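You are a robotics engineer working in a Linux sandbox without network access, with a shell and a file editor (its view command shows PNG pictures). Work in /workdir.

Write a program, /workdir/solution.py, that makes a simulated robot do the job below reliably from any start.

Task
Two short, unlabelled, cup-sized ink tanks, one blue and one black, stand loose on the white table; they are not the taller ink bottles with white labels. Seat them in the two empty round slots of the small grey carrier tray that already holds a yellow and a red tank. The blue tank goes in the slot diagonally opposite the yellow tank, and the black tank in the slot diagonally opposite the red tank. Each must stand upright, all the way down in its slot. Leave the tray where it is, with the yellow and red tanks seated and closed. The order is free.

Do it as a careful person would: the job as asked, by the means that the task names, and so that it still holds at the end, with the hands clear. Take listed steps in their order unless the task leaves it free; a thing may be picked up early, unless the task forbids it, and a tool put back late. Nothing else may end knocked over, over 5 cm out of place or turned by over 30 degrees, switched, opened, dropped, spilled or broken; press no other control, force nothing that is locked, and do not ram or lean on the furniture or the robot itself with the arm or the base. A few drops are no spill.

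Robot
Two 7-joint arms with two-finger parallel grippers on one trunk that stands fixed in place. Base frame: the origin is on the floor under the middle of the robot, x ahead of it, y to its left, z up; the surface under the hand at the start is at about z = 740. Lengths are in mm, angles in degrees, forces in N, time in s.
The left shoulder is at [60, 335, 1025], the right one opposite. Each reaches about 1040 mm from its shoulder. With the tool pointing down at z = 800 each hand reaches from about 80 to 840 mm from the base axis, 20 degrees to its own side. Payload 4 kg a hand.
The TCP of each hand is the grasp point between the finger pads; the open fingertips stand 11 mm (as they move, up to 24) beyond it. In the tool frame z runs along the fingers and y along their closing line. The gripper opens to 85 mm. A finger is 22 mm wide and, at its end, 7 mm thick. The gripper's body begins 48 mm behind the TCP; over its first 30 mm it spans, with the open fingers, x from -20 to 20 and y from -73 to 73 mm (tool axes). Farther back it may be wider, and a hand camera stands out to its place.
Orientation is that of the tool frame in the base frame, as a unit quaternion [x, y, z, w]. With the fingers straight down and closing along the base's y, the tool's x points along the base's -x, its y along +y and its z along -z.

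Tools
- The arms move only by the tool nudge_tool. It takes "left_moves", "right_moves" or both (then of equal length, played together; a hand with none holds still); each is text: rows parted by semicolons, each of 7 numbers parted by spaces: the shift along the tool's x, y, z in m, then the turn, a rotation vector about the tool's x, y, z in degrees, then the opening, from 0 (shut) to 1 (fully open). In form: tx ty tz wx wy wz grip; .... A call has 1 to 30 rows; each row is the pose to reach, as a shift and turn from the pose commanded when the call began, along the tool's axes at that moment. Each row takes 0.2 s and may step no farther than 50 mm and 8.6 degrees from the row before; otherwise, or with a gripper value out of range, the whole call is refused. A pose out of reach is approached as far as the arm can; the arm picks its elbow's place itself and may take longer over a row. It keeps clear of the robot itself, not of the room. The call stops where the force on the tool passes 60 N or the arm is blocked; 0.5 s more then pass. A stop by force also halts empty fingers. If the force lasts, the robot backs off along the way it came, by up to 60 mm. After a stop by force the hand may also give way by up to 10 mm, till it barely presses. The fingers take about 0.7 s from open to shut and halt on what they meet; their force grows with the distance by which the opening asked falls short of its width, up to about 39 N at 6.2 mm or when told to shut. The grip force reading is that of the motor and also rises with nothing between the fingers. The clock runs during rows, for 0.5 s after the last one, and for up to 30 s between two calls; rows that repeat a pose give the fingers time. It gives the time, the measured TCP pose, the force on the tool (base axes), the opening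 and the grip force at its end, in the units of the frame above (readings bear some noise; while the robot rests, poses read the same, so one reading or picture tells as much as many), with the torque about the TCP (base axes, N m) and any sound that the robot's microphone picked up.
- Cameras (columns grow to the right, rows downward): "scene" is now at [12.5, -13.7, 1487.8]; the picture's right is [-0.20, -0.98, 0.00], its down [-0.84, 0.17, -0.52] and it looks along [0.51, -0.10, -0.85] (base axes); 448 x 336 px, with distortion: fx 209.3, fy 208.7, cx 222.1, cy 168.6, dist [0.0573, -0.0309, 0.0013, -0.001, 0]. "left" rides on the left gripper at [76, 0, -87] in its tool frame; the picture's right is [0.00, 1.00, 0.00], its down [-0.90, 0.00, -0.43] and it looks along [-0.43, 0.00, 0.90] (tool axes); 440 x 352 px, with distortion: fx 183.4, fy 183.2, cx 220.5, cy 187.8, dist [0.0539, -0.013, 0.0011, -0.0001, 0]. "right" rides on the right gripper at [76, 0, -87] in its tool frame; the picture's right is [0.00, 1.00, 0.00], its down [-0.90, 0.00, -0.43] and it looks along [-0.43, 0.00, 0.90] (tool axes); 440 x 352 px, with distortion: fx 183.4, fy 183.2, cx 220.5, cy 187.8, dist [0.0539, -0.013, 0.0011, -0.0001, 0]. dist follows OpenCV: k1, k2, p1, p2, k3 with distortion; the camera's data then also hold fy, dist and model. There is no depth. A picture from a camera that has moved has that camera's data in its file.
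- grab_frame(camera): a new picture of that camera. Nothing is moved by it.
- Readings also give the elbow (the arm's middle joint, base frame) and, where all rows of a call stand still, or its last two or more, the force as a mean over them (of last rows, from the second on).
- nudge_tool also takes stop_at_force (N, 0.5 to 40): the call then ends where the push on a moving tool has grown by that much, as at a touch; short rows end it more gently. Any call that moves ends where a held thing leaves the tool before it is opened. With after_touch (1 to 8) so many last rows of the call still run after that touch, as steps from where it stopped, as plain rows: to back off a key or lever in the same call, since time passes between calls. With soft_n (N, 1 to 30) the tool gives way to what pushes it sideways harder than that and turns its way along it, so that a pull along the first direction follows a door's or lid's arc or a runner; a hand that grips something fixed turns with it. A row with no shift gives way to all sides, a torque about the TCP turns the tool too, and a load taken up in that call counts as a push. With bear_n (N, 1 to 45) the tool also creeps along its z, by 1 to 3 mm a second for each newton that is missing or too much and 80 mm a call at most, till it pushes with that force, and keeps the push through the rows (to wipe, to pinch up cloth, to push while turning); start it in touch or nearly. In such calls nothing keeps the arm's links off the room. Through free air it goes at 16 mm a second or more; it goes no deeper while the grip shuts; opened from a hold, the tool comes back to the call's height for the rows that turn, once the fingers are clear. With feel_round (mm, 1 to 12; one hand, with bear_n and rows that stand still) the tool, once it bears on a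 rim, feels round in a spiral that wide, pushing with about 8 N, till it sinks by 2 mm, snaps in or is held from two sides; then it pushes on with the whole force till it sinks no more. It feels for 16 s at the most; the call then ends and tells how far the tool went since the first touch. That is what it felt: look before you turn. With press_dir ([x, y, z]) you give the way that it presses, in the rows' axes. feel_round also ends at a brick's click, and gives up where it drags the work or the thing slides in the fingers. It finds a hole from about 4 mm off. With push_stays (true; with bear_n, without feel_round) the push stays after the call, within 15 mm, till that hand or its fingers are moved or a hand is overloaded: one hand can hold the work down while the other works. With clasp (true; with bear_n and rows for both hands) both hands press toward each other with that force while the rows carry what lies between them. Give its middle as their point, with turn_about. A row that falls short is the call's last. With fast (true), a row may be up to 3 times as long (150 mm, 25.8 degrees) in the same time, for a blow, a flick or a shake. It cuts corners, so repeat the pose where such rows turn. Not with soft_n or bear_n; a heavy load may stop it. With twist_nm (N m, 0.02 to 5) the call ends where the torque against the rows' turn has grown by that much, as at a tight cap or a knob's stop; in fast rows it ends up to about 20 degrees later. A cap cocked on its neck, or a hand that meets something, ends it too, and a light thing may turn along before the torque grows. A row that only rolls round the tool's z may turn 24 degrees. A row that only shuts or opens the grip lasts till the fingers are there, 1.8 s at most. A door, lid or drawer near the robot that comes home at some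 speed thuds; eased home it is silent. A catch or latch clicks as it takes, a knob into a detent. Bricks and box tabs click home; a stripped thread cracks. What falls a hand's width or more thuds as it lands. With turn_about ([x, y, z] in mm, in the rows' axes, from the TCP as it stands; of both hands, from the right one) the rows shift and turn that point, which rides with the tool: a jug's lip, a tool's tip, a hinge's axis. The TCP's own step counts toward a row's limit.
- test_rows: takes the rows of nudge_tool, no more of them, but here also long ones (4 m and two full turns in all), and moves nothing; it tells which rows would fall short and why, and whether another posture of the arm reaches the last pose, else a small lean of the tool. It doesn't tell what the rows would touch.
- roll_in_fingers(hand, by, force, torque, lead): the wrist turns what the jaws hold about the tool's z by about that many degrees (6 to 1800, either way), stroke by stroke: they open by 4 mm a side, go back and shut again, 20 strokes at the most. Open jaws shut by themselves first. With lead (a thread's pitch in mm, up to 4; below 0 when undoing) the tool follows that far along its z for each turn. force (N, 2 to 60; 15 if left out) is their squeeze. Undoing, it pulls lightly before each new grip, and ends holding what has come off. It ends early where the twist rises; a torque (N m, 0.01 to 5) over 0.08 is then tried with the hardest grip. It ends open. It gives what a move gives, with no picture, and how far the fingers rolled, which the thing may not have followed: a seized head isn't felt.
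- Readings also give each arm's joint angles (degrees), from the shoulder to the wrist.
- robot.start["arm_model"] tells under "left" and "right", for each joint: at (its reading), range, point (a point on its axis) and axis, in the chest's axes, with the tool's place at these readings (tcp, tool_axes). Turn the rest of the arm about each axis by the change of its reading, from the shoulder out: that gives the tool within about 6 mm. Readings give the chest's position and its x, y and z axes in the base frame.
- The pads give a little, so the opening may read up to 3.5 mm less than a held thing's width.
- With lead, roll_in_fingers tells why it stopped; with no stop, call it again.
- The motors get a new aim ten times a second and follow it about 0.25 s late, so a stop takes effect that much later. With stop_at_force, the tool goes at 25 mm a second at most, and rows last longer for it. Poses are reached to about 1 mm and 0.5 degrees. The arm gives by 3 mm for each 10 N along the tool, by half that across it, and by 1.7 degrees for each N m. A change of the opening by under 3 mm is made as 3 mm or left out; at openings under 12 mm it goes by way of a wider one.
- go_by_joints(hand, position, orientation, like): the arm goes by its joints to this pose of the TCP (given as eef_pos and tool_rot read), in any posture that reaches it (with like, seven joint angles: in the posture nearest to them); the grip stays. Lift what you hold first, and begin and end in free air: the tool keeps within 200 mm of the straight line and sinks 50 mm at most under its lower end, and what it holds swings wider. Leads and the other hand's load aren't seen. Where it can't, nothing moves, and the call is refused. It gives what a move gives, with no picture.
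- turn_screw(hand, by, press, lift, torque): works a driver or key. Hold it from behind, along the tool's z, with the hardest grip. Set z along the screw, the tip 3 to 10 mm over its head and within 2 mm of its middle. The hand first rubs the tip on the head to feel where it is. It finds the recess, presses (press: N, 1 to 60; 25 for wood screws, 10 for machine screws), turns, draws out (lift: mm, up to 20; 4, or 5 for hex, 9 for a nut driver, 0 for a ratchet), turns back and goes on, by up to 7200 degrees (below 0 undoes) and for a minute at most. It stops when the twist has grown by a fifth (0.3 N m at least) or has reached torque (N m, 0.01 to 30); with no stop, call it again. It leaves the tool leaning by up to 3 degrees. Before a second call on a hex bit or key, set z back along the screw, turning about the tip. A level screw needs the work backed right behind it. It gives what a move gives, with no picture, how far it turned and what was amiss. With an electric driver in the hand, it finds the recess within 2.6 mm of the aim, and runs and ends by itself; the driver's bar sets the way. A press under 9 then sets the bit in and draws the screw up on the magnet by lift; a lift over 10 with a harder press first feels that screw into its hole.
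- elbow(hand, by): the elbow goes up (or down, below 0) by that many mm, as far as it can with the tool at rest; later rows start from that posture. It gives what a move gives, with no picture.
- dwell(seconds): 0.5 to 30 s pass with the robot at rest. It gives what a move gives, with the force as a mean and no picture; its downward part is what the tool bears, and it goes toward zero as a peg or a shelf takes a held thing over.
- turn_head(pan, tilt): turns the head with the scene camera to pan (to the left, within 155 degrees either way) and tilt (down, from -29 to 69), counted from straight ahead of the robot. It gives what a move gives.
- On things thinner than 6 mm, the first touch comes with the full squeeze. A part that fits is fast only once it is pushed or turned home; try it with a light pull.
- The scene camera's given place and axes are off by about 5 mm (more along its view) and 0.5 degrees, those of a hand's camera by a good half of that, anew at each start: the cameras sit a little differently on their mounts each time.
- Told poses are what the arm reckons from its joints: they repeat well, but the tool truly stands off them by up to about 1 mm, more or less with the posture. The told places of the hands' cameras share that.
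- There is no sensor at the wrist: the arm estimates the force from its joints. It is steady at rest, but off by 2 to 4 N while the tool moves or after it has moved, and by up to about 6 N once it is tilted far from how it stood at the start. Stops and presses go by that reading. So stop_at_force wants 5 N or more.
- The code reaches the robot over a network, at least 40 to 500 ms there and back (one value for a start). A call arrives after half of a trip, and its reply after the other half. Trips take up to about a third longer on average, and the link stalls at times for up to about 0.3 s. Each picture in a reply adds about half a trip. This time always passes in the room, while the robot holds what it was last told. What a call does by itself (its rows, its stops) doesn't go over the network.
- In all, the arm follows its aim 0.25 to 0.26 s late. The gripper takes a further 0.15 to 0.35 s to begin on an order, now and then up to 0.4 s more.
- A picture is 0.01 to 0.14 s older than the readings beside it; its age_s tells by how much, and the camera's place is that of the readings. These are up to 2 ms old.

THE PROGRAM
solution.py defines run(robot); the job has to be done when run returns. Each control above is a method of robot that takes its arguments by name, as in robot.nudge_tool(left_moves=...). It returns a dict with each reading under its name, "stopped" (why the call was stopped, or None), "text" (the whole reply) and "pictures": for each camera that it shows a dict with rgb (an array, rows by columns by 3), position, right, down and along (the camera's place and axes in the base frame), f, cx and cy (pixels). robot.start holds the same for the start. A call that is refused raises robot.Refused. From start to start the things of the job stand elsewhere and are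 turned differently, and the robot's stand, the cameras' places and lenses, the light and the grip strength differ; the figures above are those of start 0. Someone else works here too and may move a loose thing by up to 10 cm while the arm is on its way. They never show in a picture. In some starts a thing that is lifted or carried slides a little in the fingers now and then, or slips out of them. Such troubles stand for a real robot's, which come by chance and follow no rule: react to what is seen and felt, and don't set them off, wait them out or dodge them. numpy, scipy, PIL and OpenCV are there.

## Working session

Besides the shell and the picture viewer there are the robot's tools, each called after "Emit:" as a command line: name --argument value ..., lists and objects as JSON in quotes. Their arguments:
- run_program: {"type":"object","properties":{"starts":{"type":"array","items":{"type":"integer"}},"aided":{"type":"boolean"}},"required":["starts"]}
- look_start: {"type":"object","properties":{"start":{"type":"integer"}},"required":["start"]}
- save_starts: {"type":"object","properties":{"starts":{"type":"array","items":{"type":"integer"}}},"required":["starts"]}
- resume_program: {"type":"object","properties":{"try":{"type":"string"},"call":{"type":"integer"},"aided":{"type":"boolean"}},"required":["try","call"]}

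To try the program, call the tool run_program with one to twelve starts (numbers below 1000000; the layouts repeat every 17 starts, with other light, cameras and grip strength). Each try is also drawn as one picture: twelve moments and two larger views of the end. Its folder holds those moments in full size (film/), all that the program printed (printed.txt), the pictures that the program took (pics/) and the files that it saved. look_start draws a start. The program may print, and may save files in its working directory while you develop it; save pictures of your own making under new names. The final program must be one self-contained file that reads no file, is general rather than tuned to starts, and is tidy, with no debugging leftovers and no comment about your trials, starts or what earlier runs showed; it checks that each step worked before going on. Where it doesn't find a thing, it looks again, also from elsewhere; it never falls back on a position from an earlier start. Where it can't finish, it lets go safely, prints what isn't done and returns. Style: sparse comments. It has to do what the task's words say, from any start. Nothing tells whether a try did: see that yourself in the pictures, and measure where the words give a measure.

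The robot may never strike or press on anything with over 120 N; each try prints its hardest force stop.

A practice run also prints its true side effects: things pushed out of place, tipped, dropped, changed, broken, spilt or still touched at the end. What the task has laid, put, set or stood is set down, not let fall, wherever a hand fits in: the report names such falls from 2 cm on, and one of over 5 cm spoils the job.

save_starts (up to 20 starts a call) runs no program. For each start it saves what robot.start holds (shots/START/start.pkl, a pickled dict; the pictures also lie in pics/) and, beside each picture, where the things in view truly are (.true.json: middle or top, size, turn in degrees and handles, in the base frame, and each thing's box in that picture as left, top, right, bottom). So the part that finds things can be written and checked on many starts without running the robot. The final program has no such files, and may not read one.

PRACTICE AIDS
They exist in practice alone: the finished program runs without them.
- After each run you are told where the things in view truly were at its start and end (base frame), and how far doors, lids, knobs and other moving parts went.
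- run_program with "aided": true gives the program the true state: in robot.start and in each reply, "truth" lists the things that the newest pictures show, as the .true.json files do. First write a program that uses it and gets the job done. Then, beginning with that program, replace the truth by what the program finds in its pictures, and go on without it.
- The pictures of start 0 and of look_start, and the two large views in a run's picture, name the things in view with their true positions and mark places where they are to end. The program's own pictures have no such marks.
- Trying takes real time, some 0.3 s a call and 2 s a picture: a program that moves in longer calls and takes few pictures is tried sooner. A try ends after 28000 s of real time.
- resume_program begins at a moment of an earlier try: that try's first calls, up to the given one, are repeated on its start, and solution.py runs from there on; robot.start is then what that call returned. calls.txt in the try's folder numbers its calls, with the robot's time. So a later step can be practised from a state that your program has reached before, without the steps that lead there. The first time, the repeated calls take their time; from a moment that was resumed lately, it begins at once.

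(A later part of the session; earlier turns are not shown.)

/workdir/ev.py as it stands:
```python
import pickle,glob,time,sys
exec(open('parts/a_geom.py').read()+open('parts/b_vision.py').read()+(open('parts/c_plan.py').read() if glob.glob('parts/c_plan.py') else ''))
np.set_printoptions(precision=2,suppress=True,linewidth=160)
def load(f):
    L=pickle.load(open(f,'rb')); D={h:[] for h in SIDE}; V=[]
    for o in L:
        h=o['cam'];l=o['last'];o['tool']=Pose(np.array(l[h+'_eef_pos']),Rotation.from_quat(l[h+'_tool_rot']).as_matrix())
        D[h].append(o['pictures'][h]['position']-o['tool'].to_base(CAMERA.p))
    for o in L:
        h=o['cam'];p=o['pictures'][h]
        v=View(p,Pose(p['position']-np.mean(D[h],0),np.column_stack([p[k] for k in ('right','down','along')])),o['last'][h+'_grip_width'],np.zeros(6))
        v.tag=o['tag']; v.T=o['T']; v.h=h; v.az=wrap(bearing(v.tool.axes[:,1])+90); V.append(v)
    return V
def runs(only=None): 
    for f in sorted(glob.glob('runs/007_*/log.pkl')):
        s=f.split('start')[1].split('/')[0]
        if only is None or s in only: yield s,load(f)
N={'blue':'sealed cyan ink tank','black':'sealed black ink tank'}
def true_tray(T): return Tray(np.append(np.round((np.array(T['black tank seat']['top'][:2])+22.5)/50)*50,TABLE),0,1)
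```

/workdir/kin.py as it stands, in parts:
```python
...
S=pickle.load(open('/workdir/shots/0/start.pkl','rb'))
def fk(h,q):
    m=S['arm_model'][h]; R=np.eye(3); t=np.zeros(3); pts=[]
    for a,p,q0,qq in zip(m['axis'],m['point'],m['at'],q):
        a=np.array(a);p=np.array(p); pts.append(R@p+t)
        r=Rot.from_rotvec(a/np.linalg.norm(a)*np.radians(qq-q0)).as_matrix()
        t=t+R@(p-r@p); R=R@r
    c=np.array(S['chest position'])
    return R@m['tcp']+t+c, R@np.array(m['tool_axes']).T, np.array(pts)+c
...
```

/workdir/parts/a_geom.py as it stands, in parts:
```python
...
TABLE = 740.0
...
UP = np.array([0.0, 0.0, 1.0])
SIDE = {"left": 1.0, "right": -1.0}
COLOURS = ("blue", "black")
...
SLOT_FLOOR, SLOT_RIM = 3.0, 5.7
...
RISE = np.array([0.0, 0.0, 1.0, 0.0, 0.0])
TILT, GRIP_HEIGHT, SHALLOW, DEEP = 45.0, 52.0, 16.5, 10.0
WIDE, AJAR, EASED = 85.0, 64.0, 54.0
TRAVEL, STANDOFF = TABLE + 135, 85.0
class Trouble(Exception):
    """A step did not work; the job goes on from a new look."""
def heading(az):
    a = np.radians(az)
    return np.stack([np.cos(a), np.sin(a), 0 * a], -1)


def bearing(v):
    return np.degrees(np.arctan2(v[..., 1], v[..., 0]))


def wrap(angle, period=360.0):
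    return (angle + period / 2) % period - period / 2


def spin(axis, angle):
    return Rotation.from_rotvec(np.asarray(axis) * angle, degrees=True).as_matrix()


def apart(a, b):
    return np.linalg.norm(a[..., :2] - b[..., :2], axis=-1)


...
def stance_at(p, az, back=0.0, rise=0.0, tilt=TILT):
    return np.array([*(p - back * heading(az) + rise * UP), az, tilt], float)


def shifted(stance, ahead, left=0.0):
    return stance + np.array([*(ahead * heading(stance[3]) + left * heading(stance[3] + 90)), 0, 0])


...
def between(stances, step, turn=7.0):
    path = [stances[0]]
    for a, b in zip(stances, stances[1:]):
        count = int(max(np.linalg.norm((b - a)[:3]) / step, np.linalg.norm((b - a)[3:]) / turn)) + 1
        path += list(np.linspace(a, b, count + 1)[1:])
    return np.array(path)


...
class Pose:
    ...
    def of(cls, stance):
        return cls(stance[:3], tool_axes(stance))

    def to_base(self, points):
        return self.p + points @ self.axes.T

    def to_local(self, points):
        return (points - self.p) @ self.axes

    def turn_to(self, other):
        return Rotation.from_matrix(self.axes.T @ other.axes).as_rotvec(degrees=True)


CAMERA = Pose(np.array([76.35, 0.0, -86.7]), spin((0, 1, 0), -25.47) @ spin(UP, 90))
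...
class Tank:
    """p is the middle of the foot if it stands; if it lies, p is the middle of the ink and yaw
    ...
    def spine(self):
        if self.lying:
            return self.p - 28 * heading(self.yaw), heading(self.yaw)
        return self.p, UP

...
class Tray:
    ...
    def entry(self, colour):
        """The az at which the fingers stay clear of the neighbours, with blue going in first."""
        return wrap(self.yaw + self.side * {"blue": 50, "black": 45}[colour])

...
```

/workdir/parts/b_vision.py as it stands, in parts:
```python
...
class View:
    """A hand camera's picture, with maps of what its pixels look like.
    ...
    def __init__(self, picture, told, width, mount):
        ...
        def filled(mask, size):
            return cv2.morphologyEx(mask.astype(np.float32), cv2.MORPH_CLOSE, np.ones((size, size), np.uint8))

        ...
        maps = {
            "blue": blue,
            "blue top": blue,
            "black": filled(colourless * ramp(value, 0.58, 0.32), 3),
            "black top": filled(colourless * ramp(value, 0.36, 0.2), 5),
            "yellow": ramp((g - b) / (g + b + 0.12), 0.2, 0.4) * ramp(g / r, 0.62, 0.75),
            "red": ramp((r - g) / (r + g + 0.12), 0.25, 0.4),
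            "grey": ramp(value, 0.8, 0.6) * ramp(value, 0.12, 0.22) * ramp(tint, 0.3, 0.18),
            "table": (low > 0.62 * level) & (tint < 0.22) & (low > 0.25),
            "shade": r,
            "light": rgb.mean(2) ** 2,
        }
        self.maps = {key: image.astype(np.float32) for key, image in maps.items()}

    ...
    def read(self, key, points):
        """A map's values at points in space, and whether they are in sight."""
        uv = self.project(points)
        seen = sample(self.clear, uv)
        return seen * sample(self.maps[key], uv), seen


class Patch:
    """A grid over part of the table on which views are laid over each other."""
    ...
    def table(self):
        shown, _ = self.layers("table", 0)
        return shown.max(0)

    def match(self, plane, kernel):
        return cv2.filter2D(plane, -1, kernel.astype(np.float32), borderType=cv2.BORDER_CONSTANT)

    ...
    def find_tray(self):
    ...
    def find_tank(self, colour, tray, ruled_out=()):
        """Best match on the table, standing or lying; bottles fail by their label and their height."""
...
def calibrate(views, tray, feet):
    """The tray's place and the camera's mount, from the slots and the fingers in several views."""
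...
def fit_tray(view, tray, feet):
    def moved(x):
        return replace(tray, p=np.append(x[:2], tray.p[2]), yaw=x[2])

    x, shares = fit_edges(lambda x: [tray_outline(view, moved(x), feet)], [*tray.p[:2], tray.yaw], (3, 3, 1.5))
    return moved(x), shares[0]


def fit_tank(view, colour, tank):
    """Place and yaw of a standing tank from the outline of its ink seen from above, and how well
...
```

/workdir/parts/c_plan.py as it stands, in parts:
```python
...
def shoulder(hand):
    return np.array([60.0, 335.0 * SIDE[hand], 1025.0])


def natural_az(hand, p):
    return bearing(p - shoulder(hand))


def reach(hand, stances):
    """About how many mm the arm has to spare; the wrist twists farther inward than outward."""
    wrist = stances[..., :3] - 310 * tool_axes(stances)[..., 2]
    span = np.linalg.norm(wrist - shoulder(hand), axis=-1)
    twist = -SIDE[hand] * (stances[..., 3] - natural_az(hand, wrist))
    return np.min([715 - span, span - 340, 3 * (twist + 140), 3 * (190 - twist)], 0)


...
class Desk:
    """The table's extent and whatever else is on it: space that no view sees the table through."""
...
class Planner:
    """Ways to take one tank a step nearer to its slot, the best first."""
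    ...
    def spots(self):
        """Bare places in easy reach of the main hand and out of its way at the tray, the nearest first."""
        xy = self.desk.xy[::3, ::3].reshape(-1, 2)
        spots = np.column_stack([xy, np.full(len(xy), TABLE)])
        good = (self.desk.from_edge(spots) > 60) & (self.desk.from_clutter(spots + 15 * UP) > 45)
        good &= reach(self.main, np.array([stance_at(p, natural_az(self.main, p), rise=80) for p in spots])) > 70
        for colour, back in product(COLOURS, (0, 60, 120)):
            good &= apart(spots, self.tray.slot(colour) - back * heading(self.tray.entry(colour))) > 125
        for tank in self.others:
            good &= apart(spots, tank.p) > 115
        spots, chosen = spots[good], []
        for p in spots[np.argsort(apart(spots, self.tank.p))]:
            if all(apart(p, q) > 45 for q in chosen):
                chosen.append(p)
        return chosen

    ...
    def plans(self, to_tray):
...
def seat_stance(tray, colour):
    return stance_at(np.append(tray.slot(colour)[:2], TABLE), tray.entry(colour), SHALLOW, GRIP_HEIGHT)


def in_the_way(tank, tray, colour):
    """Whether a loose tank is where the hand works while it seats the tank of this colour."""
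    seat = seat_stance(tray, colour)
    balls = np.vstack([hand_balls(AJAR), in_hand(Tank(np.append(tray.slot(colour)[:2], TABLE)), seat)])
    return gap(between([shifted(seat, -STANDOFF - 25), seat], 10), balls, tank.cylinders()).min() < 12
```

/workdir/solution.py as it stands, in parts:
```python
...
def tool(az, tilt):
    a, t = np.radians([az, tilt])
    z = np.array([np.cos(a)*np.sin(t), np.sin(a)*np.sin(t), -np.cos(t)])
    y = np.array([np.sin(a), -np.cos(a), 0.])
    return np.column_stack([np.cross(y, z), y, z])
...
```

View /workdir/m1.png

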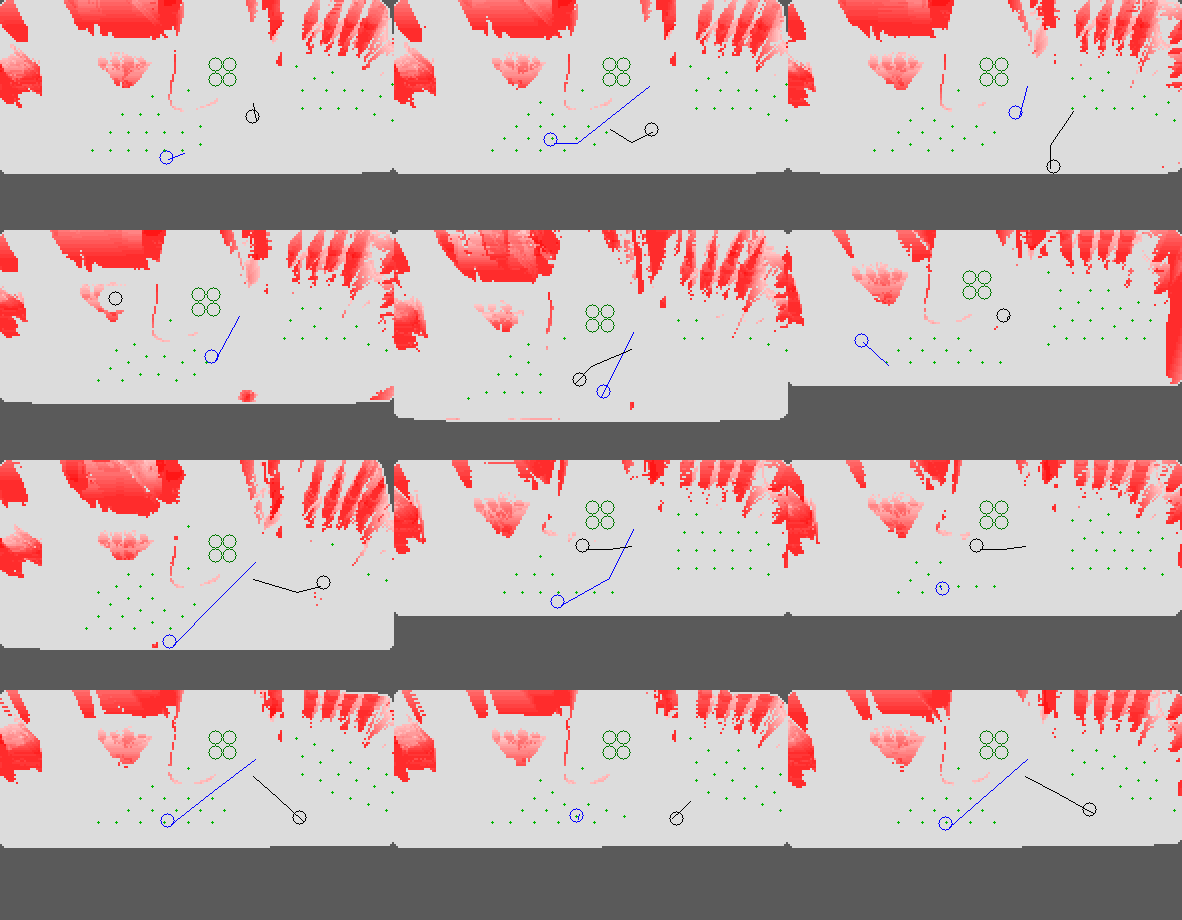

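```bash
cd /workdir && grep -h -i "reach\|short\|blocked" runs/007_*/full.txt | cut -c1-330 | head; cat > e0.py <<'E'
exec(open('ev.py').read())
import kin
print(kin.S['arm_model']['right']['range'])
X=[]
for f in sorted(glob.glob('runs/007_*/log.pkl')):
    for o in pickle.load(open(f,'rb')):
        h=o['cam'];l=o['last'];A=Rotation.from_quat(l[h+'_tool_rot']).as_matrix(); p=np.array(l[h+'_eef_pos'])
        X.append([np.linalg.norm(p-310*A[:,2]-shoulder(h)),*p,*l[h+'_joint angles']])
X=np.array(X); X=X[X[:,0].argsort()]; print(X[[0,5,10,20,40,-10,-3,-2,-1]].round())
print(kin.fk('right',X[0,4:])[2].round())
E
python3 e0.py
```

```text
sealed black ink tank 35.4 [ 468.3 -193.9  905.2] err (array([29.8, 12.5,  2.2]), array([-0.1,  0.1,  3. ])) F [0.5, -0.7, -0.5] w 85.2 0.1 q [-112.  -53.  -85.  145. -110.   74.  113.] None ['right hand out of reach, approached as far as the arm can: row 7 (row 7: joint 4 at its end (1 is at the shoulder); short by 33.0 mm and 
lysealed black ink tank 54.5 [ 456.5 -145.2  883.4] err (array([11.2,  1.5,  3.4]), array([-0.1,  0.1, -0.1])) F [0.0, 1.0, -0.9] w 85.2 0.0 q [ -99.  -60.  -87.  145. -118.   67.   99.] None ['right hand out of reach, approached as far as the arm can: row 2 (row 2: joint 4 at its end (1 is at the shoulder); short by 12.0 mm and
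[[-175.0, 175.0], [-126.0, 126.0], [-175.0, 175.0], [2.0, 145.0], [-175.0, 175.0], [-117.0, 117.0], [-175.0, 175.0]]
[[ 236.  468. -194.  905. -112.  -53.  -85.  145. -110.   74.  113.]
 [ 239.  400.  260. 1000.  -32.  -18.  -44.  145.  -14.    4.   -2.]
 [ 240.  400.  260. 1000.  -32.  -18.  -44.  145.  -16.    4.   -1.]
 [ 241.  400. -260. 1000. -104.  -68.  -34.  145.  -76.   92.   81.]
 [ 284.  544. -284.  903. -125.  -70.  -78.  136. -114.   84.   93.]
 [ 545.  740.  -60.  900. -134.  -86.  -76.   84. -133.   96.   76.]
 [ 573.  774.  -75.  865. -139.  -81.  -91.   77. -126.   85.   83.]
 [ 585.  730.   30.  880. -123.  -57. -137.   75.  -20.   19.  -25.]
 [ 586.  775.  -24.  865. -135.  -89.  -78.   74. -135.   88.   71.]]
[[  60. -330.  896.]
 [  55. -328. 1025.]
 [ 114. -170. 1151.]
 [ 180.  -11. 1271.]
 [ 237. -185. 1172.]
 [ 265. -275. 1124.]
 [ 375. -231. 1006.]]
```

```bash
cd /workdir && for s in 19 25; do python3 - <<E
import re
for l in open('runs/007_start$s/full.txt').read().split('\n')[:22]:
    m=re.match(r'(.*?) ([\d.]+) (\[.*?\]) err.* q (\[.*?\])',l)
    if m: print(m.group(1)[:12],m.group(2),m.group(3),m.group(4))
E
echo; done; grep -n -i "test_rows" -r runs/00[2-6]*/printed.txt | head -3 | cut -c1-400
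```

```text
 3.4 [ 449.7  260.3 1030.3] [ -4.  14. -18.  94.   4.  73.  75.]
 6.6 [ 449.6 -259.5 1029.9] [-30.  22. -57.  93.  19.  75.  61.]
sv 10.2 [ 400.4 -260.8  999.8] [-47. -24. -50. 145. -70.  12.  56.]
sv 14.0 [399.9 259.5 999.8] [-33. -18. -45. 145. -22.   4.   6.]
sv 16.6 [569.8 220.4 998.5] [-120.  -19. -124.  116.  -37.   16.   22.]
sv 18.7 [ 570.  -219.6 1000.2] [-108.  -30. -101.  116.  -65.   29.   46.]
sv 21.9 [ 399.5  478.6 1021. ] [-139.   22. -111.  132.    2.   21.   32.]
sv 24.9 [ 480.5   20.6 1000. ] [-79. -69. -71. 102. -70.  64.   8.]
tray 27.1 [680.3 -20.9 878.8] [-106.  -79.  -89.   91.  -95.   49.   23.]
tray 29.6 [ 691.  -109.5  900.6] [-133.  -74.  -90.   97. -119.   92.   95.]
tray 30.9 [724.9 -74.4 864.7] [-134.  -78.  -94.   89. -123.   86.   90.]
 32.3 [710.7 -89.8 920.2] [-133.  -73.  -90.   90. -117.   89.   89.]
sealed black 35.4 [ 468.3 -193.9  905.2] [-112.  -53.  -85.  145. -110.   74.  113.]
sealed black 36.8 [ 505.3 -184.6  872.6] [-114.  -61.  -92.  141. -120.   73.  106.]
sealed black 38.2 [ 503.9 -183.9  793.4] [-119.  -75. -105.  143. -137.   81.  111.]
grip 40.2 [ 504.2 -183.8  793.8] [-119.  -74. -105.  143. -137.   81.  111.]
heldsealed b 41.3 [ 505.3 -183.4  817.8] [-118.  -70. -101.  142. -132.   79.  110.]
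 42.9 [ 504.4 -183.7  793.8] [-119.  -75. -104.  143. -137.   82.  111.]
grip 44.7 [ 504.8 -183.7  794. ] [-119.  -75. -105.  143. -137.   81.  111.]
 45.9 [ 504.7 -184.6  872.8] [-114.  -61.  -93.  141. -120.   73.  107.]
grip 47.9 [ 504.7 -184.6  872.6] [-114.  -61.  -93.  141. -120.   73.  107.]
 48.9 [ 508.3 -227.4  878.9] [-124.  -59.  -92.  142. -116.   79.  114.]

 3.2 [ 449.8  260.  1030. ] [ 8. 13. -2. 94.  0. 73. 80.]
 6.3 [ 450.1 -259.8 1029.4] [-23.  18. -45.  93.  14.  74.  66.]
sv 9.9 [ 400.1 -260.3 1001. ] [-40. -21. -47. 144. -52.   8.  37.]
sv 13.5 [ 400.3  260.7 1000. ] [-31. -18. -43. 145.  -8.   4.  -8.]
sv 16.1 [570.  219.2 998.6] [-125.  -17. -131.  116.  -23.   14.    8.]
sv 18.6 [ 569.6 -220.2 1000.1] [-110.  -26. -107.  116.  -58.   24.   40.]
sv 20.9 [ 399.5  479.9 1020. ] [-142.   19. -110.  131.  -12.   22.   46.]
sv 24.2 [480.5  20.3 999.4] [-79. -69. -70. 102. -70.  64.   8.]
tray 26.1 [629.4 -70.4 880.5] [-102.  -77.  -88.  106. -102.   50.   37.]
tray 28.5 [ 639.8 -159.5  899.7] [-136.  -70.  -91.  108. -115.   97.  107.]
tray 29.7 [ 673.8 -124.8  864.9] [-134.  -75.  -95.  101. -120.   91.  102.]
 30.9 [ 660.1 -139.2  920.2] [-134.  -69.  -90.  102. -114.   94.  101.]
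sealed black 33.1 [ 563.  -348.9  903.7] [-133.  -70.  -80.  133. -113.   81.   90.]
sealed black 34.3 [ 634.6 -350.2  872.7] [-136.  -76.  -87.  122. -121.   77.   83.]
sealed black 35.5 [ 633.9 -350.4  793.2] [-138.  -85.  -95.  123. -134.   77.   87.]
grip 37.9 [ 634.1 -350.5  793.3] [-138.  -85.  -95.  123. -134.   77.   87.]
heldsealed b 38.9 [ 633.7 -350.6  818.2] [-137.  -82.  -92.  123. -130.   78.   86.]
 40.4 [ 633.8 -350.4  793.8] [-138.  -85.  -95.  123. -134.   77.   87.]
grip 42.1 [ 634.  -350.5  793.7] [-138.  -85.  -95.  123. -134.   77.   86.]
 43.2 [ 633.9 -349.6  873.5] [-136.  -76.  -86.  122. -120.   77.   83.]
grip 45.2 [ 633.8 -350.1  872.7] [-136.  -76.  -86.  122. -121.   77.   83.]
 46.4 [ 656.  -391.4  878.4] [-143.  -75.  -87.  117. -120.   79.   84.]
```

```bash
cd /workdir && python3 - <<'E'
s=open('parts/c_plan.py').read()
s=s.replace('span - 340','span - 242')
s=s.replace('''        good &= reach(self.main''','''        good &= spots[:, 0] < self.tray.p[0] - 90
        good &= reach(self.main''')
open('parts/c_plan.py','w').write(s)
s=open('parts/b_vision.py').read()
s=s.replace('''"table": (low > 0.62 * level) & (tint < 0.22) & (low > 0.25),''','''"table": ndimage.minimum_filter(filled((low > 0.62 * level) & (tint < 0.22) & (low > 0.25), 2), 3),''')
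s=s.replace('''filled((low > 0.62 * level) & (tint < 0.22) & (low > 0.25), 2), 3)''','''(low > 0.62 * level) & (cv2.blur(tint, (3, 3)) < 0.22) & (low > 0.25), 3)''')
open('parts/b_vision.py','w').write(s)
E
cat > parts/d_job.py <<'E'
# ---------------------------------------------------------------- moving

class Arm:
    """One hand. Rows count from the pose last commanded, which is tracked in aim."""

    def __init__(self, robot, hand):
        self.robot, self.hand, self.reply = robot, hand, robot.start
        self.opening, self.mount, self.camera_offsets = WIDE, np.zeros(6), []
        self.resync(-180 * SIDE[hand])

    @property
    def pose(self):
        return Pose(np.array(self.reply[f"{self.hand}_eef_pos"], float),
                    Rotation.from_quat(self.reply[f"{self.hand}_tool_rot"]).as_matrix())

    @property
    def width(self):
        return self.reply[f"{self.hand}_grip_width"]

    @property
    def holding(self):
        return self.opening == 0 and self.width > 6

    def resync(self, near_az):
        self.aim = self.pose
        _, y, z = self.aim.axes.T
        az = near_az + wrap(bearing(y) + 90 - near_az)
        self.stance = np.array([*self.aim.p, az, np.degrees(np.arctan2(z @ heading(az), -z[2]))])

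    def rows(self, stances):
        rows = [(*self.aim.to_local(pose.p) / 1000, *self.aim.turn_to(pose), self.opening / WIDE)
                for pose in map(Pose.of, stances)]
        return {f"{self.hand}_moves": ";".join(" ".join(f"{v:.5f}" for v in row) for row in rows)}

    def can_reach(self, stances):
        path = between([self.stance, *stances], 400, 40)[1:]
        return "short" not in self.robot.test_rows(**self.rows(path))["text"]

    def move(self, *stances, step=35.0, **options):
        """Whether the hand got there."""
        path = between([self.stance, *stances], step)
        for first in range(0, len(path) - 1, 24):
            part = path[first:first + 25]
            self.reply = self.robot.nudge_tool(**self.rows([*part, part[-1]]), **options)
            goal, now = Pose.of(part[-1]), self.pose
            if self.reply["stopped"] or np.linalg.norm(now.p - goal.p) > 5 or np.linalg.norm(goal.turn_to(now)) > 3:
                self.resync(part[:, 3].mean())
                return False
            self.aim = Pose(goal.p + 0.3 * (now.p - goal.p), goal.axes @ spin(goal.turn_to(now), 0.3))
            self.stance = part[-1]
        return True

    def go(self, *stances, **options):
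        if not self.move(*stances, **options):
            raise Trouble(f"the {self.hand} hand stopped short: {self.reply['stopped'] or 'out of reach'}")

    def travel(self, stance):
        """Over the top of everything near the work."""
        height = max(TRAVEL, min(self.stance[2], stance[2]))
        ends = [s + RISE * max(height - s[2], 0) for s in (self.stance, stance)]
        self.go(*ends, stance)

    def grip(self, opening):
        self.opening = opening
        row = f"0 0 0 0 0 0 {opening / WIDE:.3f}"
        self.reply = self.robot.nudge_tool(**{f"{self.hand}_moves": f"{row};{row}"})

    def touch_down(self, expected):
        """Lower the held tank till it bears, and give the hand's height then. An early stop is tried again."""
        goal, before = self.stance + RISE * (expected - 10 - self.stance[2]), np.inf
        for _ in range(4):
            arrived = self.move(goal, step=2.0, stop_at_force=6)
            if not self.holding:
                raise Trouble("the tank slipped out")
            if arrived:
                raise Trouble("the tank met no ground")
            height = self.pose.p[2]
            if height < expected + 5 or height > before - 1.5:
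                break
            before = height
            self.move(self.stance + RISE * 3)
        return height

    def release(self, opening=AJAR, back=0.0):
        self.grip(opening)
        away = shifted(self.stance, -back)
        self.go(away, away + RISE * max(TRAVEL - away[2], 0), step=25)

    def look(self):
        picture = self.robot.grab_frame(camera=self.hand)["pictures"][self.hand]
        position = np.array(picture["position"], float)
        self.camera_offsets.append(position - self.pose.to_base(CAMERA.p))
        axes = np.column_stack([picture[k] for k in ("right", "down", "along")])
        return View(picture, Pose(position - np.mean(self.camera_offsets, 0), axes), self.width, self.mount)

    def look_from(self, stance):
        self.travel(stance)
        return self.look()


# ---------------------------------------------------------------- the job

# Places to look from, as (x, y outward, z, az outward, tilt); an arm rests at the last.
OUTLOOKS = [(400, 270, 1000, 0, 25), (580, 240, 1000, 0, 28), (420, 430, 1010, 0, 25)]
MIDDLE_OUTLOOKS = [(560, -20, 1000, 0, 28), (410, 0, 1000, 0, 22)]
MORE_OUTLOOKS = [(640, 340, 1060, 0, 25), (620, 60, 1060, -15, 25), (340, 120, 1080, 0, 15)]
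RIM_TRIES = [(0, 0), (2, 0), (-2, 0), (0, 2), (0, -2), (2.5, 2.5), (-2.5, -2.5), (2.5, -2.5), (-2.5, 2.5),
             (4.5, 0), (-4.5, 0)]


class Job:
    def __init__(self, robot):
        self.arms = {hand: Arm(robot, hand) for hand in SIDE}
        self.main = self.active = self.arms["right"]
        self.tray = self.desk = None
        self.tray_measured = False
        self.tanks, self.seated, self.ruled_out = {}, set(), {c: [] for c in COLOURS}

    def outlook(self, arm, place):
        return np.array(place, float) * (1, SIDE[arm.hand], 1, SIDE[arm.hand], 1)

    def use(self, arm):
        """Make room for this arm."""
        if arm is not self.active:
            self.active.travel(self.outlook(self.active, OUTLOOKS[-1]))
            self.active = arm
        return arm

    def survey(self):
        views = []
        for rounds in ({"left": OUTLOOKS, "right": OUTLOOKS[:2] + MIDDLE_OUTLOOKS}, dict.fromkeys(SIDE, MORE_OUTLOOKS)):
            for hand, places in rounds.items():
                arm = self.use(self.arms[hand])
                arm.grip(WIDE)
                views += [arm.look_from(self.outlook(arm, place)) for place in places]
            patch = Patch(views, (400, -520), (1000, 560), 3.0)
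            score, tray = patch.find_tray()
            if score < 0.25:
                continue
            if not self.tray_measured or apart(tray.p, self.tray.p) > 12:
                self.tray, self.tray_measured = tray, False
            for colour in set(COLOURS) - self.seated:
                score, self.tanks[colour] = patch.find_tank(colour, self.tray, self.ruled_out[colour])
                if score < 0.35:
                    del self.tanks[colour]
            self.desk = Desk(views, self.tray, self.tanks.values())
            if len(self.tanks) == len(COLOURS):
                return
        if self.tray is None:
            raise Trouble("the tray is not in sight")

    def feet(self):
        return [tank.spine()[0] for tank in self.tanks.values()]

    def measure_tray(self):
        self.main = arm = max(self.arms.values(), key=lambda a: reach(a.hand, seat_stance(self.tray, "blue")))
        self.use(arm).grip(WIDE)
        az, side = self.tray.entry("black"), self.tray.side
        views = [arm.look_from(stance_at(self.tray.p, az + side * turn, back, rise, tilt))
                 for turn, back, rise, tilt in ((-35, 130, 145, 45), (0, 190, 230, 35), (0, 125, 135, 45))]
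        tray, mount, fit = calibrate(views, self.tray, self.feet())
        if fit < 0.6:
            self.desk = None
            raise Trouble("the tray's slots are not clear to see")
        self.tray, arm.mount, self.tray_measured = tray, mount, True

    def inspect(self, colour):
        """Look at a tank from both sides and from above, and put right what is known of it."""
        p = np.append(self.tanks[colour].p[:2], TABLE)

        def hover(arm):
            return stance_at(p, natural_az(arm.hand, p), SHALLOW, TRAVEL - TABLE)

        arm = self.use(max(self.arms.values(), key=lambda a: min(reach(a.hand, hover(a)), 50) + 30 * (a is self.main)))
        arm.grip(WIDE)
        lean = np.array([0, 0, 20, 0, -10])
        views = [arm.look_from(shifted(hover(arm), -45, aside) + lean) for aside in (70, -70)]
        views.append(arm.look_from(hover(arm)))
        score, tank = Patch(views, p - 150, p + 150, 2.0).find_tank(colour, self.tray)
        if score < 0.42:
            self.ruled_out[colour] = self.ruled_out[colour][-1:] + [p]
            self.desk = None
            raise Trouble(f"the {colour} tank is not where it was")
        self.tanks[colour] = tank
        if apart(tank.p, p) > 25:
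            return False
        if not tank.lying:
            fitted, fit = fit_tank(views[-1], colour, tank)
            self.tanks[colour] = fitted if fit > 0.3 else tank
        return True

    def plan(self, colour, to_tray):
        for plan in Planner(self.desk, self.tray, self.tanks, colour, self.main.hand).plans(to_tray):
            arm = self.use(self.arms[plan.hand])
            if arm.can_reach([plan.grip + RISE * 80, plan.grip, *plan.path, plan.end]):
                return arm, plan
        self.desk = None
        raise Trouble(f"no way to move the {colour} tank")

    def pick(self, arm, colour, plan):
        """Close on the tank; gives the hand's height at which it stands on the table."""
        tank = self.tanks[colour]
        arm.travel(plan.grip + RISE * (TRAVEL - plan.grip[2]))
        arm.grip(AJAR)
        arm.go(plan.grip, step=5, stop_at_force=9)
        if not tank.lying:
            seen, fit = fit_tank(arm.look(), colour, tank)
            if fit < 0.2:
                raise Trouble(f"the {colour} tank is not between the fingers")
            if apart(seen.p, tank.p) > 1.2:
                arm.go(plan.grip + np.append(seen.p - tank.p, (0, 0)))
            self.tanks[colour] = seen
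        arm.grip(0)
        if not 35 < arm.width < 45:
            raise Trouble(f"the fingers did not close on the {colour} tank")
        return arm.pose.p[2] + plan.end[2] - plan.grip[2]

    def carry(self, arm, colour, plan):
        """In short stretches, so that a slip is felt soon."""
        width, tank = arm.width, self.tanks[colour]
        for stance in between([plan.grip, *plan.path], 70, 30)[1:]:
            arrived = arm.move(stance, step=18)
            self.tanks[colour] = replace(tank, p=np.append(shifted(arm.stance, SHALLOW)[:2], tank.p[2]))
            if abs(arm.width - width) > 4.5 or not arrived:
                raise Trouble(f"the {colour} tank slipped, or the hand was stopped")

    def seat(self, arm, colour, ground):
        """The held tank stands on the table before its slot; one picture shows both."""
        view = arm.look()
        foot = np.append(shifted(arm.stance, SHALLOW)[:2], TABLE)
        self.tanks[colour], fit = fit_tank(view, colour, Tank(foot))
        self.tray, tray_fit = fit_tray(view, self.tray, self.feet())
        back = (self.tanks[colour].p - view.tool.p) @ heading(arm.stance[3])
        if fit < 0.2 or abs(back - SHALLOW) > 3:
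            raise Trouble(f"the {colour} tank has shifted in the fingers")
        if tray_fit < 0.5:
            self.tray_measured = False
            raise Trouble("the tray is not where it was")
        over = np.array([*(view.tool.p + self.tray.slot(colour) - self.tanks[colour].p)[:2],
                         ground + SLOT_RIM + 7, *arm.stance[3:]])
        width = arm.width
        arm.go(arm.stance + RISE * (over[2] - arm.stance[2]))
        for offset in RIM_TRIES:
            arm.go(shifted(over, *offset), step=12)
            self.tanks[colour] = Tank(self.tray.slot(colour))
            if abs(arm.width - width) > 2.5:
                break
            depth = arm.touch_down(ground + SLOT_RIM) - ground
            if depth < (SLOT_FLOOR + SLOT_RIM) / 2 + 0.3:
                arm.release(EASED, 22)
                return
            arm.go(arm.stance + RISE * (over[2] - arm.stance[2]))
        arm.go(shifted(over, -STANDOFF) + RISE * 8, step=12)
        self.tanks[colour], self.tray_measured = Tank(foot), False
        raise Trouble(f"the {colour} tank did not go down in its slot")

    def check_seat(self, colour):
        slot = self.tray.slot(colour) + UP * SLOT_FLOOR
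        view = self.use(self.main).look_from(stance_at(slot, self.tray.entry(colour), 38, TRAVEL - slot[2]))
        tank, fit = fit_tank(view, colour, Tank(slot))
        if fit > 0.25 and apart(tank.p, slot) < 3.5:
            self.tanks[colour] = tank
            self.seated.add(colour)
        else:
            self.seated.discard(colour)
            raise Trouble(f"the {colour} tank is not seen to stand in its slot")

    def advance(self, colour):
        """Take one tank one step on: out of the way, onto its foot, into reach, or into its slot."""
        blockers = [c for c, tank in self.tanks.items()
                    if c != colour and c not in self.seated and in_the_way(tank, self.tray, colour)]
        colour = (blockers + [colour])[0]
        if not self.inspect(colour):
            return
        on_table = apart(self.tanks[colour].p, self.tray.p) > 70
        arm, plan = self.plan(colour, not blockers)
        expected = self.pick(arm, colour, plan)
        self.carry(arm, colour, plan)
        ground = arm.touch_down(expected)
        if plan.to_tray and on_table and abs(ground - expected) < 2.5:
            self.seat(arm, colour, ground)
            self.check_seat(colour)
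        else:
            self.tanks[colour] = Tank(np.append(shifted(arm.stance, SHALLOW)[:2], TABLE))
            arm.release()

    def let_go(self):
        """Set down what is held and take the hand up."""
        arm = self.active
        if arm.holding:
            try:
                arm.touch_down(TABLE + 32)
            except Trouble:
                pass
        if arm.holding:
            arm.grip(EASED)
        arm.move(arm.stance + RISE * max(TRAVEL - arm.stance[2], 0), step=20)
        arm.grip(WIDE)

    def work(self):
        self.arms["right"].travel(self.outlook(self.arms["right"], OUTLOOKS[0]))
        misses = 0
        for _ in range(40):
            left = [c for c in COLOURS if c not in self.seated]
            if not left or misses > 12:
                return
            try:
                if self.desk is None or left[0] not in self.tanks:
                    self.survey()
                if left[0] not in self.tanks:
                    raise Trouble(f"the {left[0]} tank is not in sight")
                if not self.tray_measured:
                    self.measure_tray()
                self.advance(left[0])
            except (Trouble, self.main.robot.Refused) as trouble:
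                print(f"Trying again: {trouble}")
                misses += 1
                self.let_go()


def run(robot):
    job = Job(robot)
    try:
        job.work()
        job.active.travel(job.outlook(job.active, OUTLOOKS[0]))
    except (Trouble, robot.Refused) as trouble:
        print(f"Stopped: {trouble}")
    for colour in COLOURS:
        print(f"The {colour} tank is seated." if colour in job.seated else f"Not done: the {colour} tank is not seated.")
E
cat > parts/z_dev.py <<'E'


# ---- development wrapper
import pickle, sys, time, traceback
np.set_printoptions(precision=1, suppress=True, linewidth=200)
_run = run
_N = {'blue': 'sealed cyan ink tank', 'black': 'sealed black ink tank'}


class _Proxy:
    def __init__(s, r):
        s.r, s.start, s.Refused, s.T, s.n, s.t = r, r.start, r.Refused, {}, 0, 0
        s.f = open('full.txt', 'w'); s.pics = []

    def log(s, *a):
        print(*a, file=s.f, flush=True)

    def __getattr__(s, name):
        def call(**k):
            s.n += 1
            o = getattr(s.r, name)(**k)
            for t in o.get('truth') or []: s.T[t['name']] = t
            if name == 'nudge_tool':
                h = 'left' if 'left_moves' in k else 'right'; s.t = o['time_s']
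                extra = [l[:160] for l in o['text'].split('\n') if not l.startswith(('left_', 'right_', 'time_s', 'chest', 'head'))]
                s.log('    #%d' % s.n, s.t, h[0], len(k[h + '_moves'].split(';')), np.array(o[h + '_eef_pos']), 'F', np.array(o[h + '_force']), 'w', o[h + '_grip_width'], 'q', np.round(o[h + '_joint angles']).astype(int), o['stopped'] or '', extra or '')
            elif name == 'grab_frame':
                s.log('    #%d' % s.n, 'pic', len(s.pics), [(c, s.T[n]['centre'], s.T[n]['yaw'], s.T[n]['tilt']) for c, n in _N.items() if n in s.T])
            else:
                s.log('    #%d' % s.n, name, o['text'][:300].replace('\n', ' | '))
            return o
        return call


def _spy(owner, name, P, show):
    f = getattr(owner, name) if owner else globals()[name]

    def g(*a, **k):
        r = f(*a, **k)
        P.log(name, show(r, *a))
        return r
    setattr(owner, name, g) if owner else globals().__setitem__(name, g)


def run(robot):
    P = _Proxy(robot)
    _spy(None, 'fit_tank', P, lambda r, *a: (a[1], r[0].p, round(r[0].yaw), round(float(r[1]), 2)))
    _spy(None, 'fit_tray', P, lambda r, *a: (r[0].p, round(r[0].yaw, 1), round(float(r[1]), 2)))
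    _spy(None, 'calibrate', P, lambda r, *a: (r[0].p, round(r[0].yaw, 1), r[1], round(float(r[2]), 2)))
    _spy(Patch, 'find_tank', P, lambda r, *a: (a[1], round(r[0], 2), r[1]))
    _spy(Patch, 'find_tray', P, lambda r, *a: (round(r[0], 2), r[1]))
    _spy(Job, 'plan', P, lambda r, *a: (a[1], r[1]))
    _spy(Arm, 'touch_down', P, lambda r, *a: (round(float(r), 1), 'expected', round(float(a[1]), 1)))
    look = Arm.look

    def logged(self):
        v = look(self)
        P.pics.append(dict(pic=v.pic, told=(v.told.p, v.told.axes), width=self.width, mount=v.mount, hand=self.hand, T=dict(P.T), by=[f.name for f in traceback.extract_stack()[-5:-1]], n=P.n))
        return v
    Arm.look = logged
    plain = print
    globals()['print'] = lambda *a, **k: plain(*a, **k) if k else (plain('%.0fs' % P.t, *a), plain('>>>', *a, file=P.f))
    try:
        _run(P)
    finally:
        pickle.dump(P.pics, open('views.pkl', 'wb'))
E
cat > build.sh <<'E'
#!/bin/sh
# ./build.sh dev -> with logging wrapper; ./build.sh -> final
cd /workdir
cat parts/a_geom.py parts/b_vision.py parts/c_plan.py parts/d_job.py > solution.py
[ "$1" = dev ] && cat parts/z_dev.py >> solution.py
[ -n "$2" ] && cat "$2" >> solution.py
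python3 -m py_compile solution.py && wc -l solution.py
E
chmod +x build.sh; ./build.sh dev
```

```text
1057 solution.py
```

Emit:
run_program --starts '[0]' --aided true

```text
start 0: the program ran to its end; ended at 309 s after 182 calls; force stops 0; side effects: none; picture: runs/008_start0/film.png
truly, at the start (base frame, mm): sealed cyan ink tank middle [578.0, 43.0, 782.0], turned 93.0 degrees; cyan tank seat top [772.0, -72.0, 743.0], turned -90.0 degrees; sealed black ink tank middle [564.0, -167.0, 782.0], turned 131.0 degrees; black tank seat top [727.0, -72.0, 743.0], turned -90.0 degrees; funnel middle [775.0, -315.0, 769.0], turned -70.0 degrees; yellow ink tank middle [727.0, -28.0, 782.0], turned -90.0 degrees; magenta tank stopper middle [773.0, -28.0, 825.0], turned -90.0 degrees; ink tube middle [776.0, 98.0, 821.0]; magenta ink tank middle [773.0, -28.0, 782.0], turned -90.0 degrees; ink tank holder middle [750.0, -50.0, 746.0], turned -90.0 degrees
truly, at the end (base frame, mm): sealed cyan ink tank middle [773.0, -71.0, 785.0], turned 94.0 degrees; cyan tank seat top [773.0, -72.0, 743.0], turned -90.0 degrees; sealed black ink tank middle [564.0, -167.0, 782.0], turned 131.0 degrees; black tank seat top [728.0, -72.0, 743.0], turned -90.0 degrees; spray bottle trigger middle [755.0, 587.0, 965.0], turned to -0.0 degrees (shut 0.0, open 20.0); spray bottle middle [755.0, 550.0, 875.0], turned -90.0 degrees; index card middle [650.0, 650.0, 740.0], turned -5.0 degrees; funnel middle [775.0, -315.0, 769.0], turned -70.0 degrees
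truly, parts that move: control panel turns from 0 (shut) to 72 (open) degrees: 57 at the start, 57 to 57 on the way, 57 at the end; spray bottle trigger turns from 0 (shut) to 20 (open) degrees: -0 at the start, -0 to -0 on the way, -0 at the end; output tray slides from 0 (shut) to 160 (open) mm: 160 at the start, 160 to 160 on the way, 160 at the end; computer power button slides from 0 (shut) to 2 (open) mm: -0 at the start, -0 to -0 on the way, -0 at the end; mouse button slides from 0 (shut) to 1 (open) mm: -0 at the start, -0 to -0 on the way, -0 at the end; escape key slides from 0 (shut) to 2 (open) mm: -0 at the start, -0 to -0 on the way, -0 at the end; number one key slides from 0 (shut) to 2 (open) mm: -0 at the start, -0 to -0 on the way, -0 at the end; start key slides from 0 (shut) to 1 (open) mm: -0 at the start, -0 to -0 on the way, -0 at the end
107s Trying again: the blue tank is not seen to stand in its slot
124s Trying again: the right hand stopped short: out of reach
131s Trying again: the right hand stopped short: out of reach
152s Trying again: the right hand stopped short: stopped in row 14 (right hand): the force on the tool changed by as much as was asked; the commanded pose now lies on the row's line, as far along as the tool got
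173s Trying again: the right hand stopped short: stopped in row 3 (right hand): the force on the tool changed by as much as was asked; the commanded pose now lies on the row's line, as far along as the tool got
194s Trying again: the right hand stopped short: stopped in row 5 (right hand): the force on the tool changed by as much as was asked; the commanded pose now lies on the row's line, as far along as the tool got
212s Trying again: the right hand stopped short: out of reach
218s Trying again: the right hand stopped short: out of reach
236s Trying again: the right hand stopped short: stopped in row 3 (right hand): the force on the tool changed by as much as was asked; the commanded pose now lies on the row's line, as far along as the tool got
258s Trying again: the right hand stopped short: stopped in row 3 (right hand): the force on the tool changed by as much as was asked; the commanded pose now lies on the row's line, as far along as the tool got
278s Trying again: the right hand stopped short: stopped in row 3 (right hand): the force on the tool changed by as much as was asked; the commanded pose now lies on the row's line, as far along as the tool got
296s Trying again: the right hand stopped short: out of reach
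302s Trying again: the right hand stopped short: out of reach
309s Not done: the blue tank is not seated.
309s Not done: the black tank is not seated.
```

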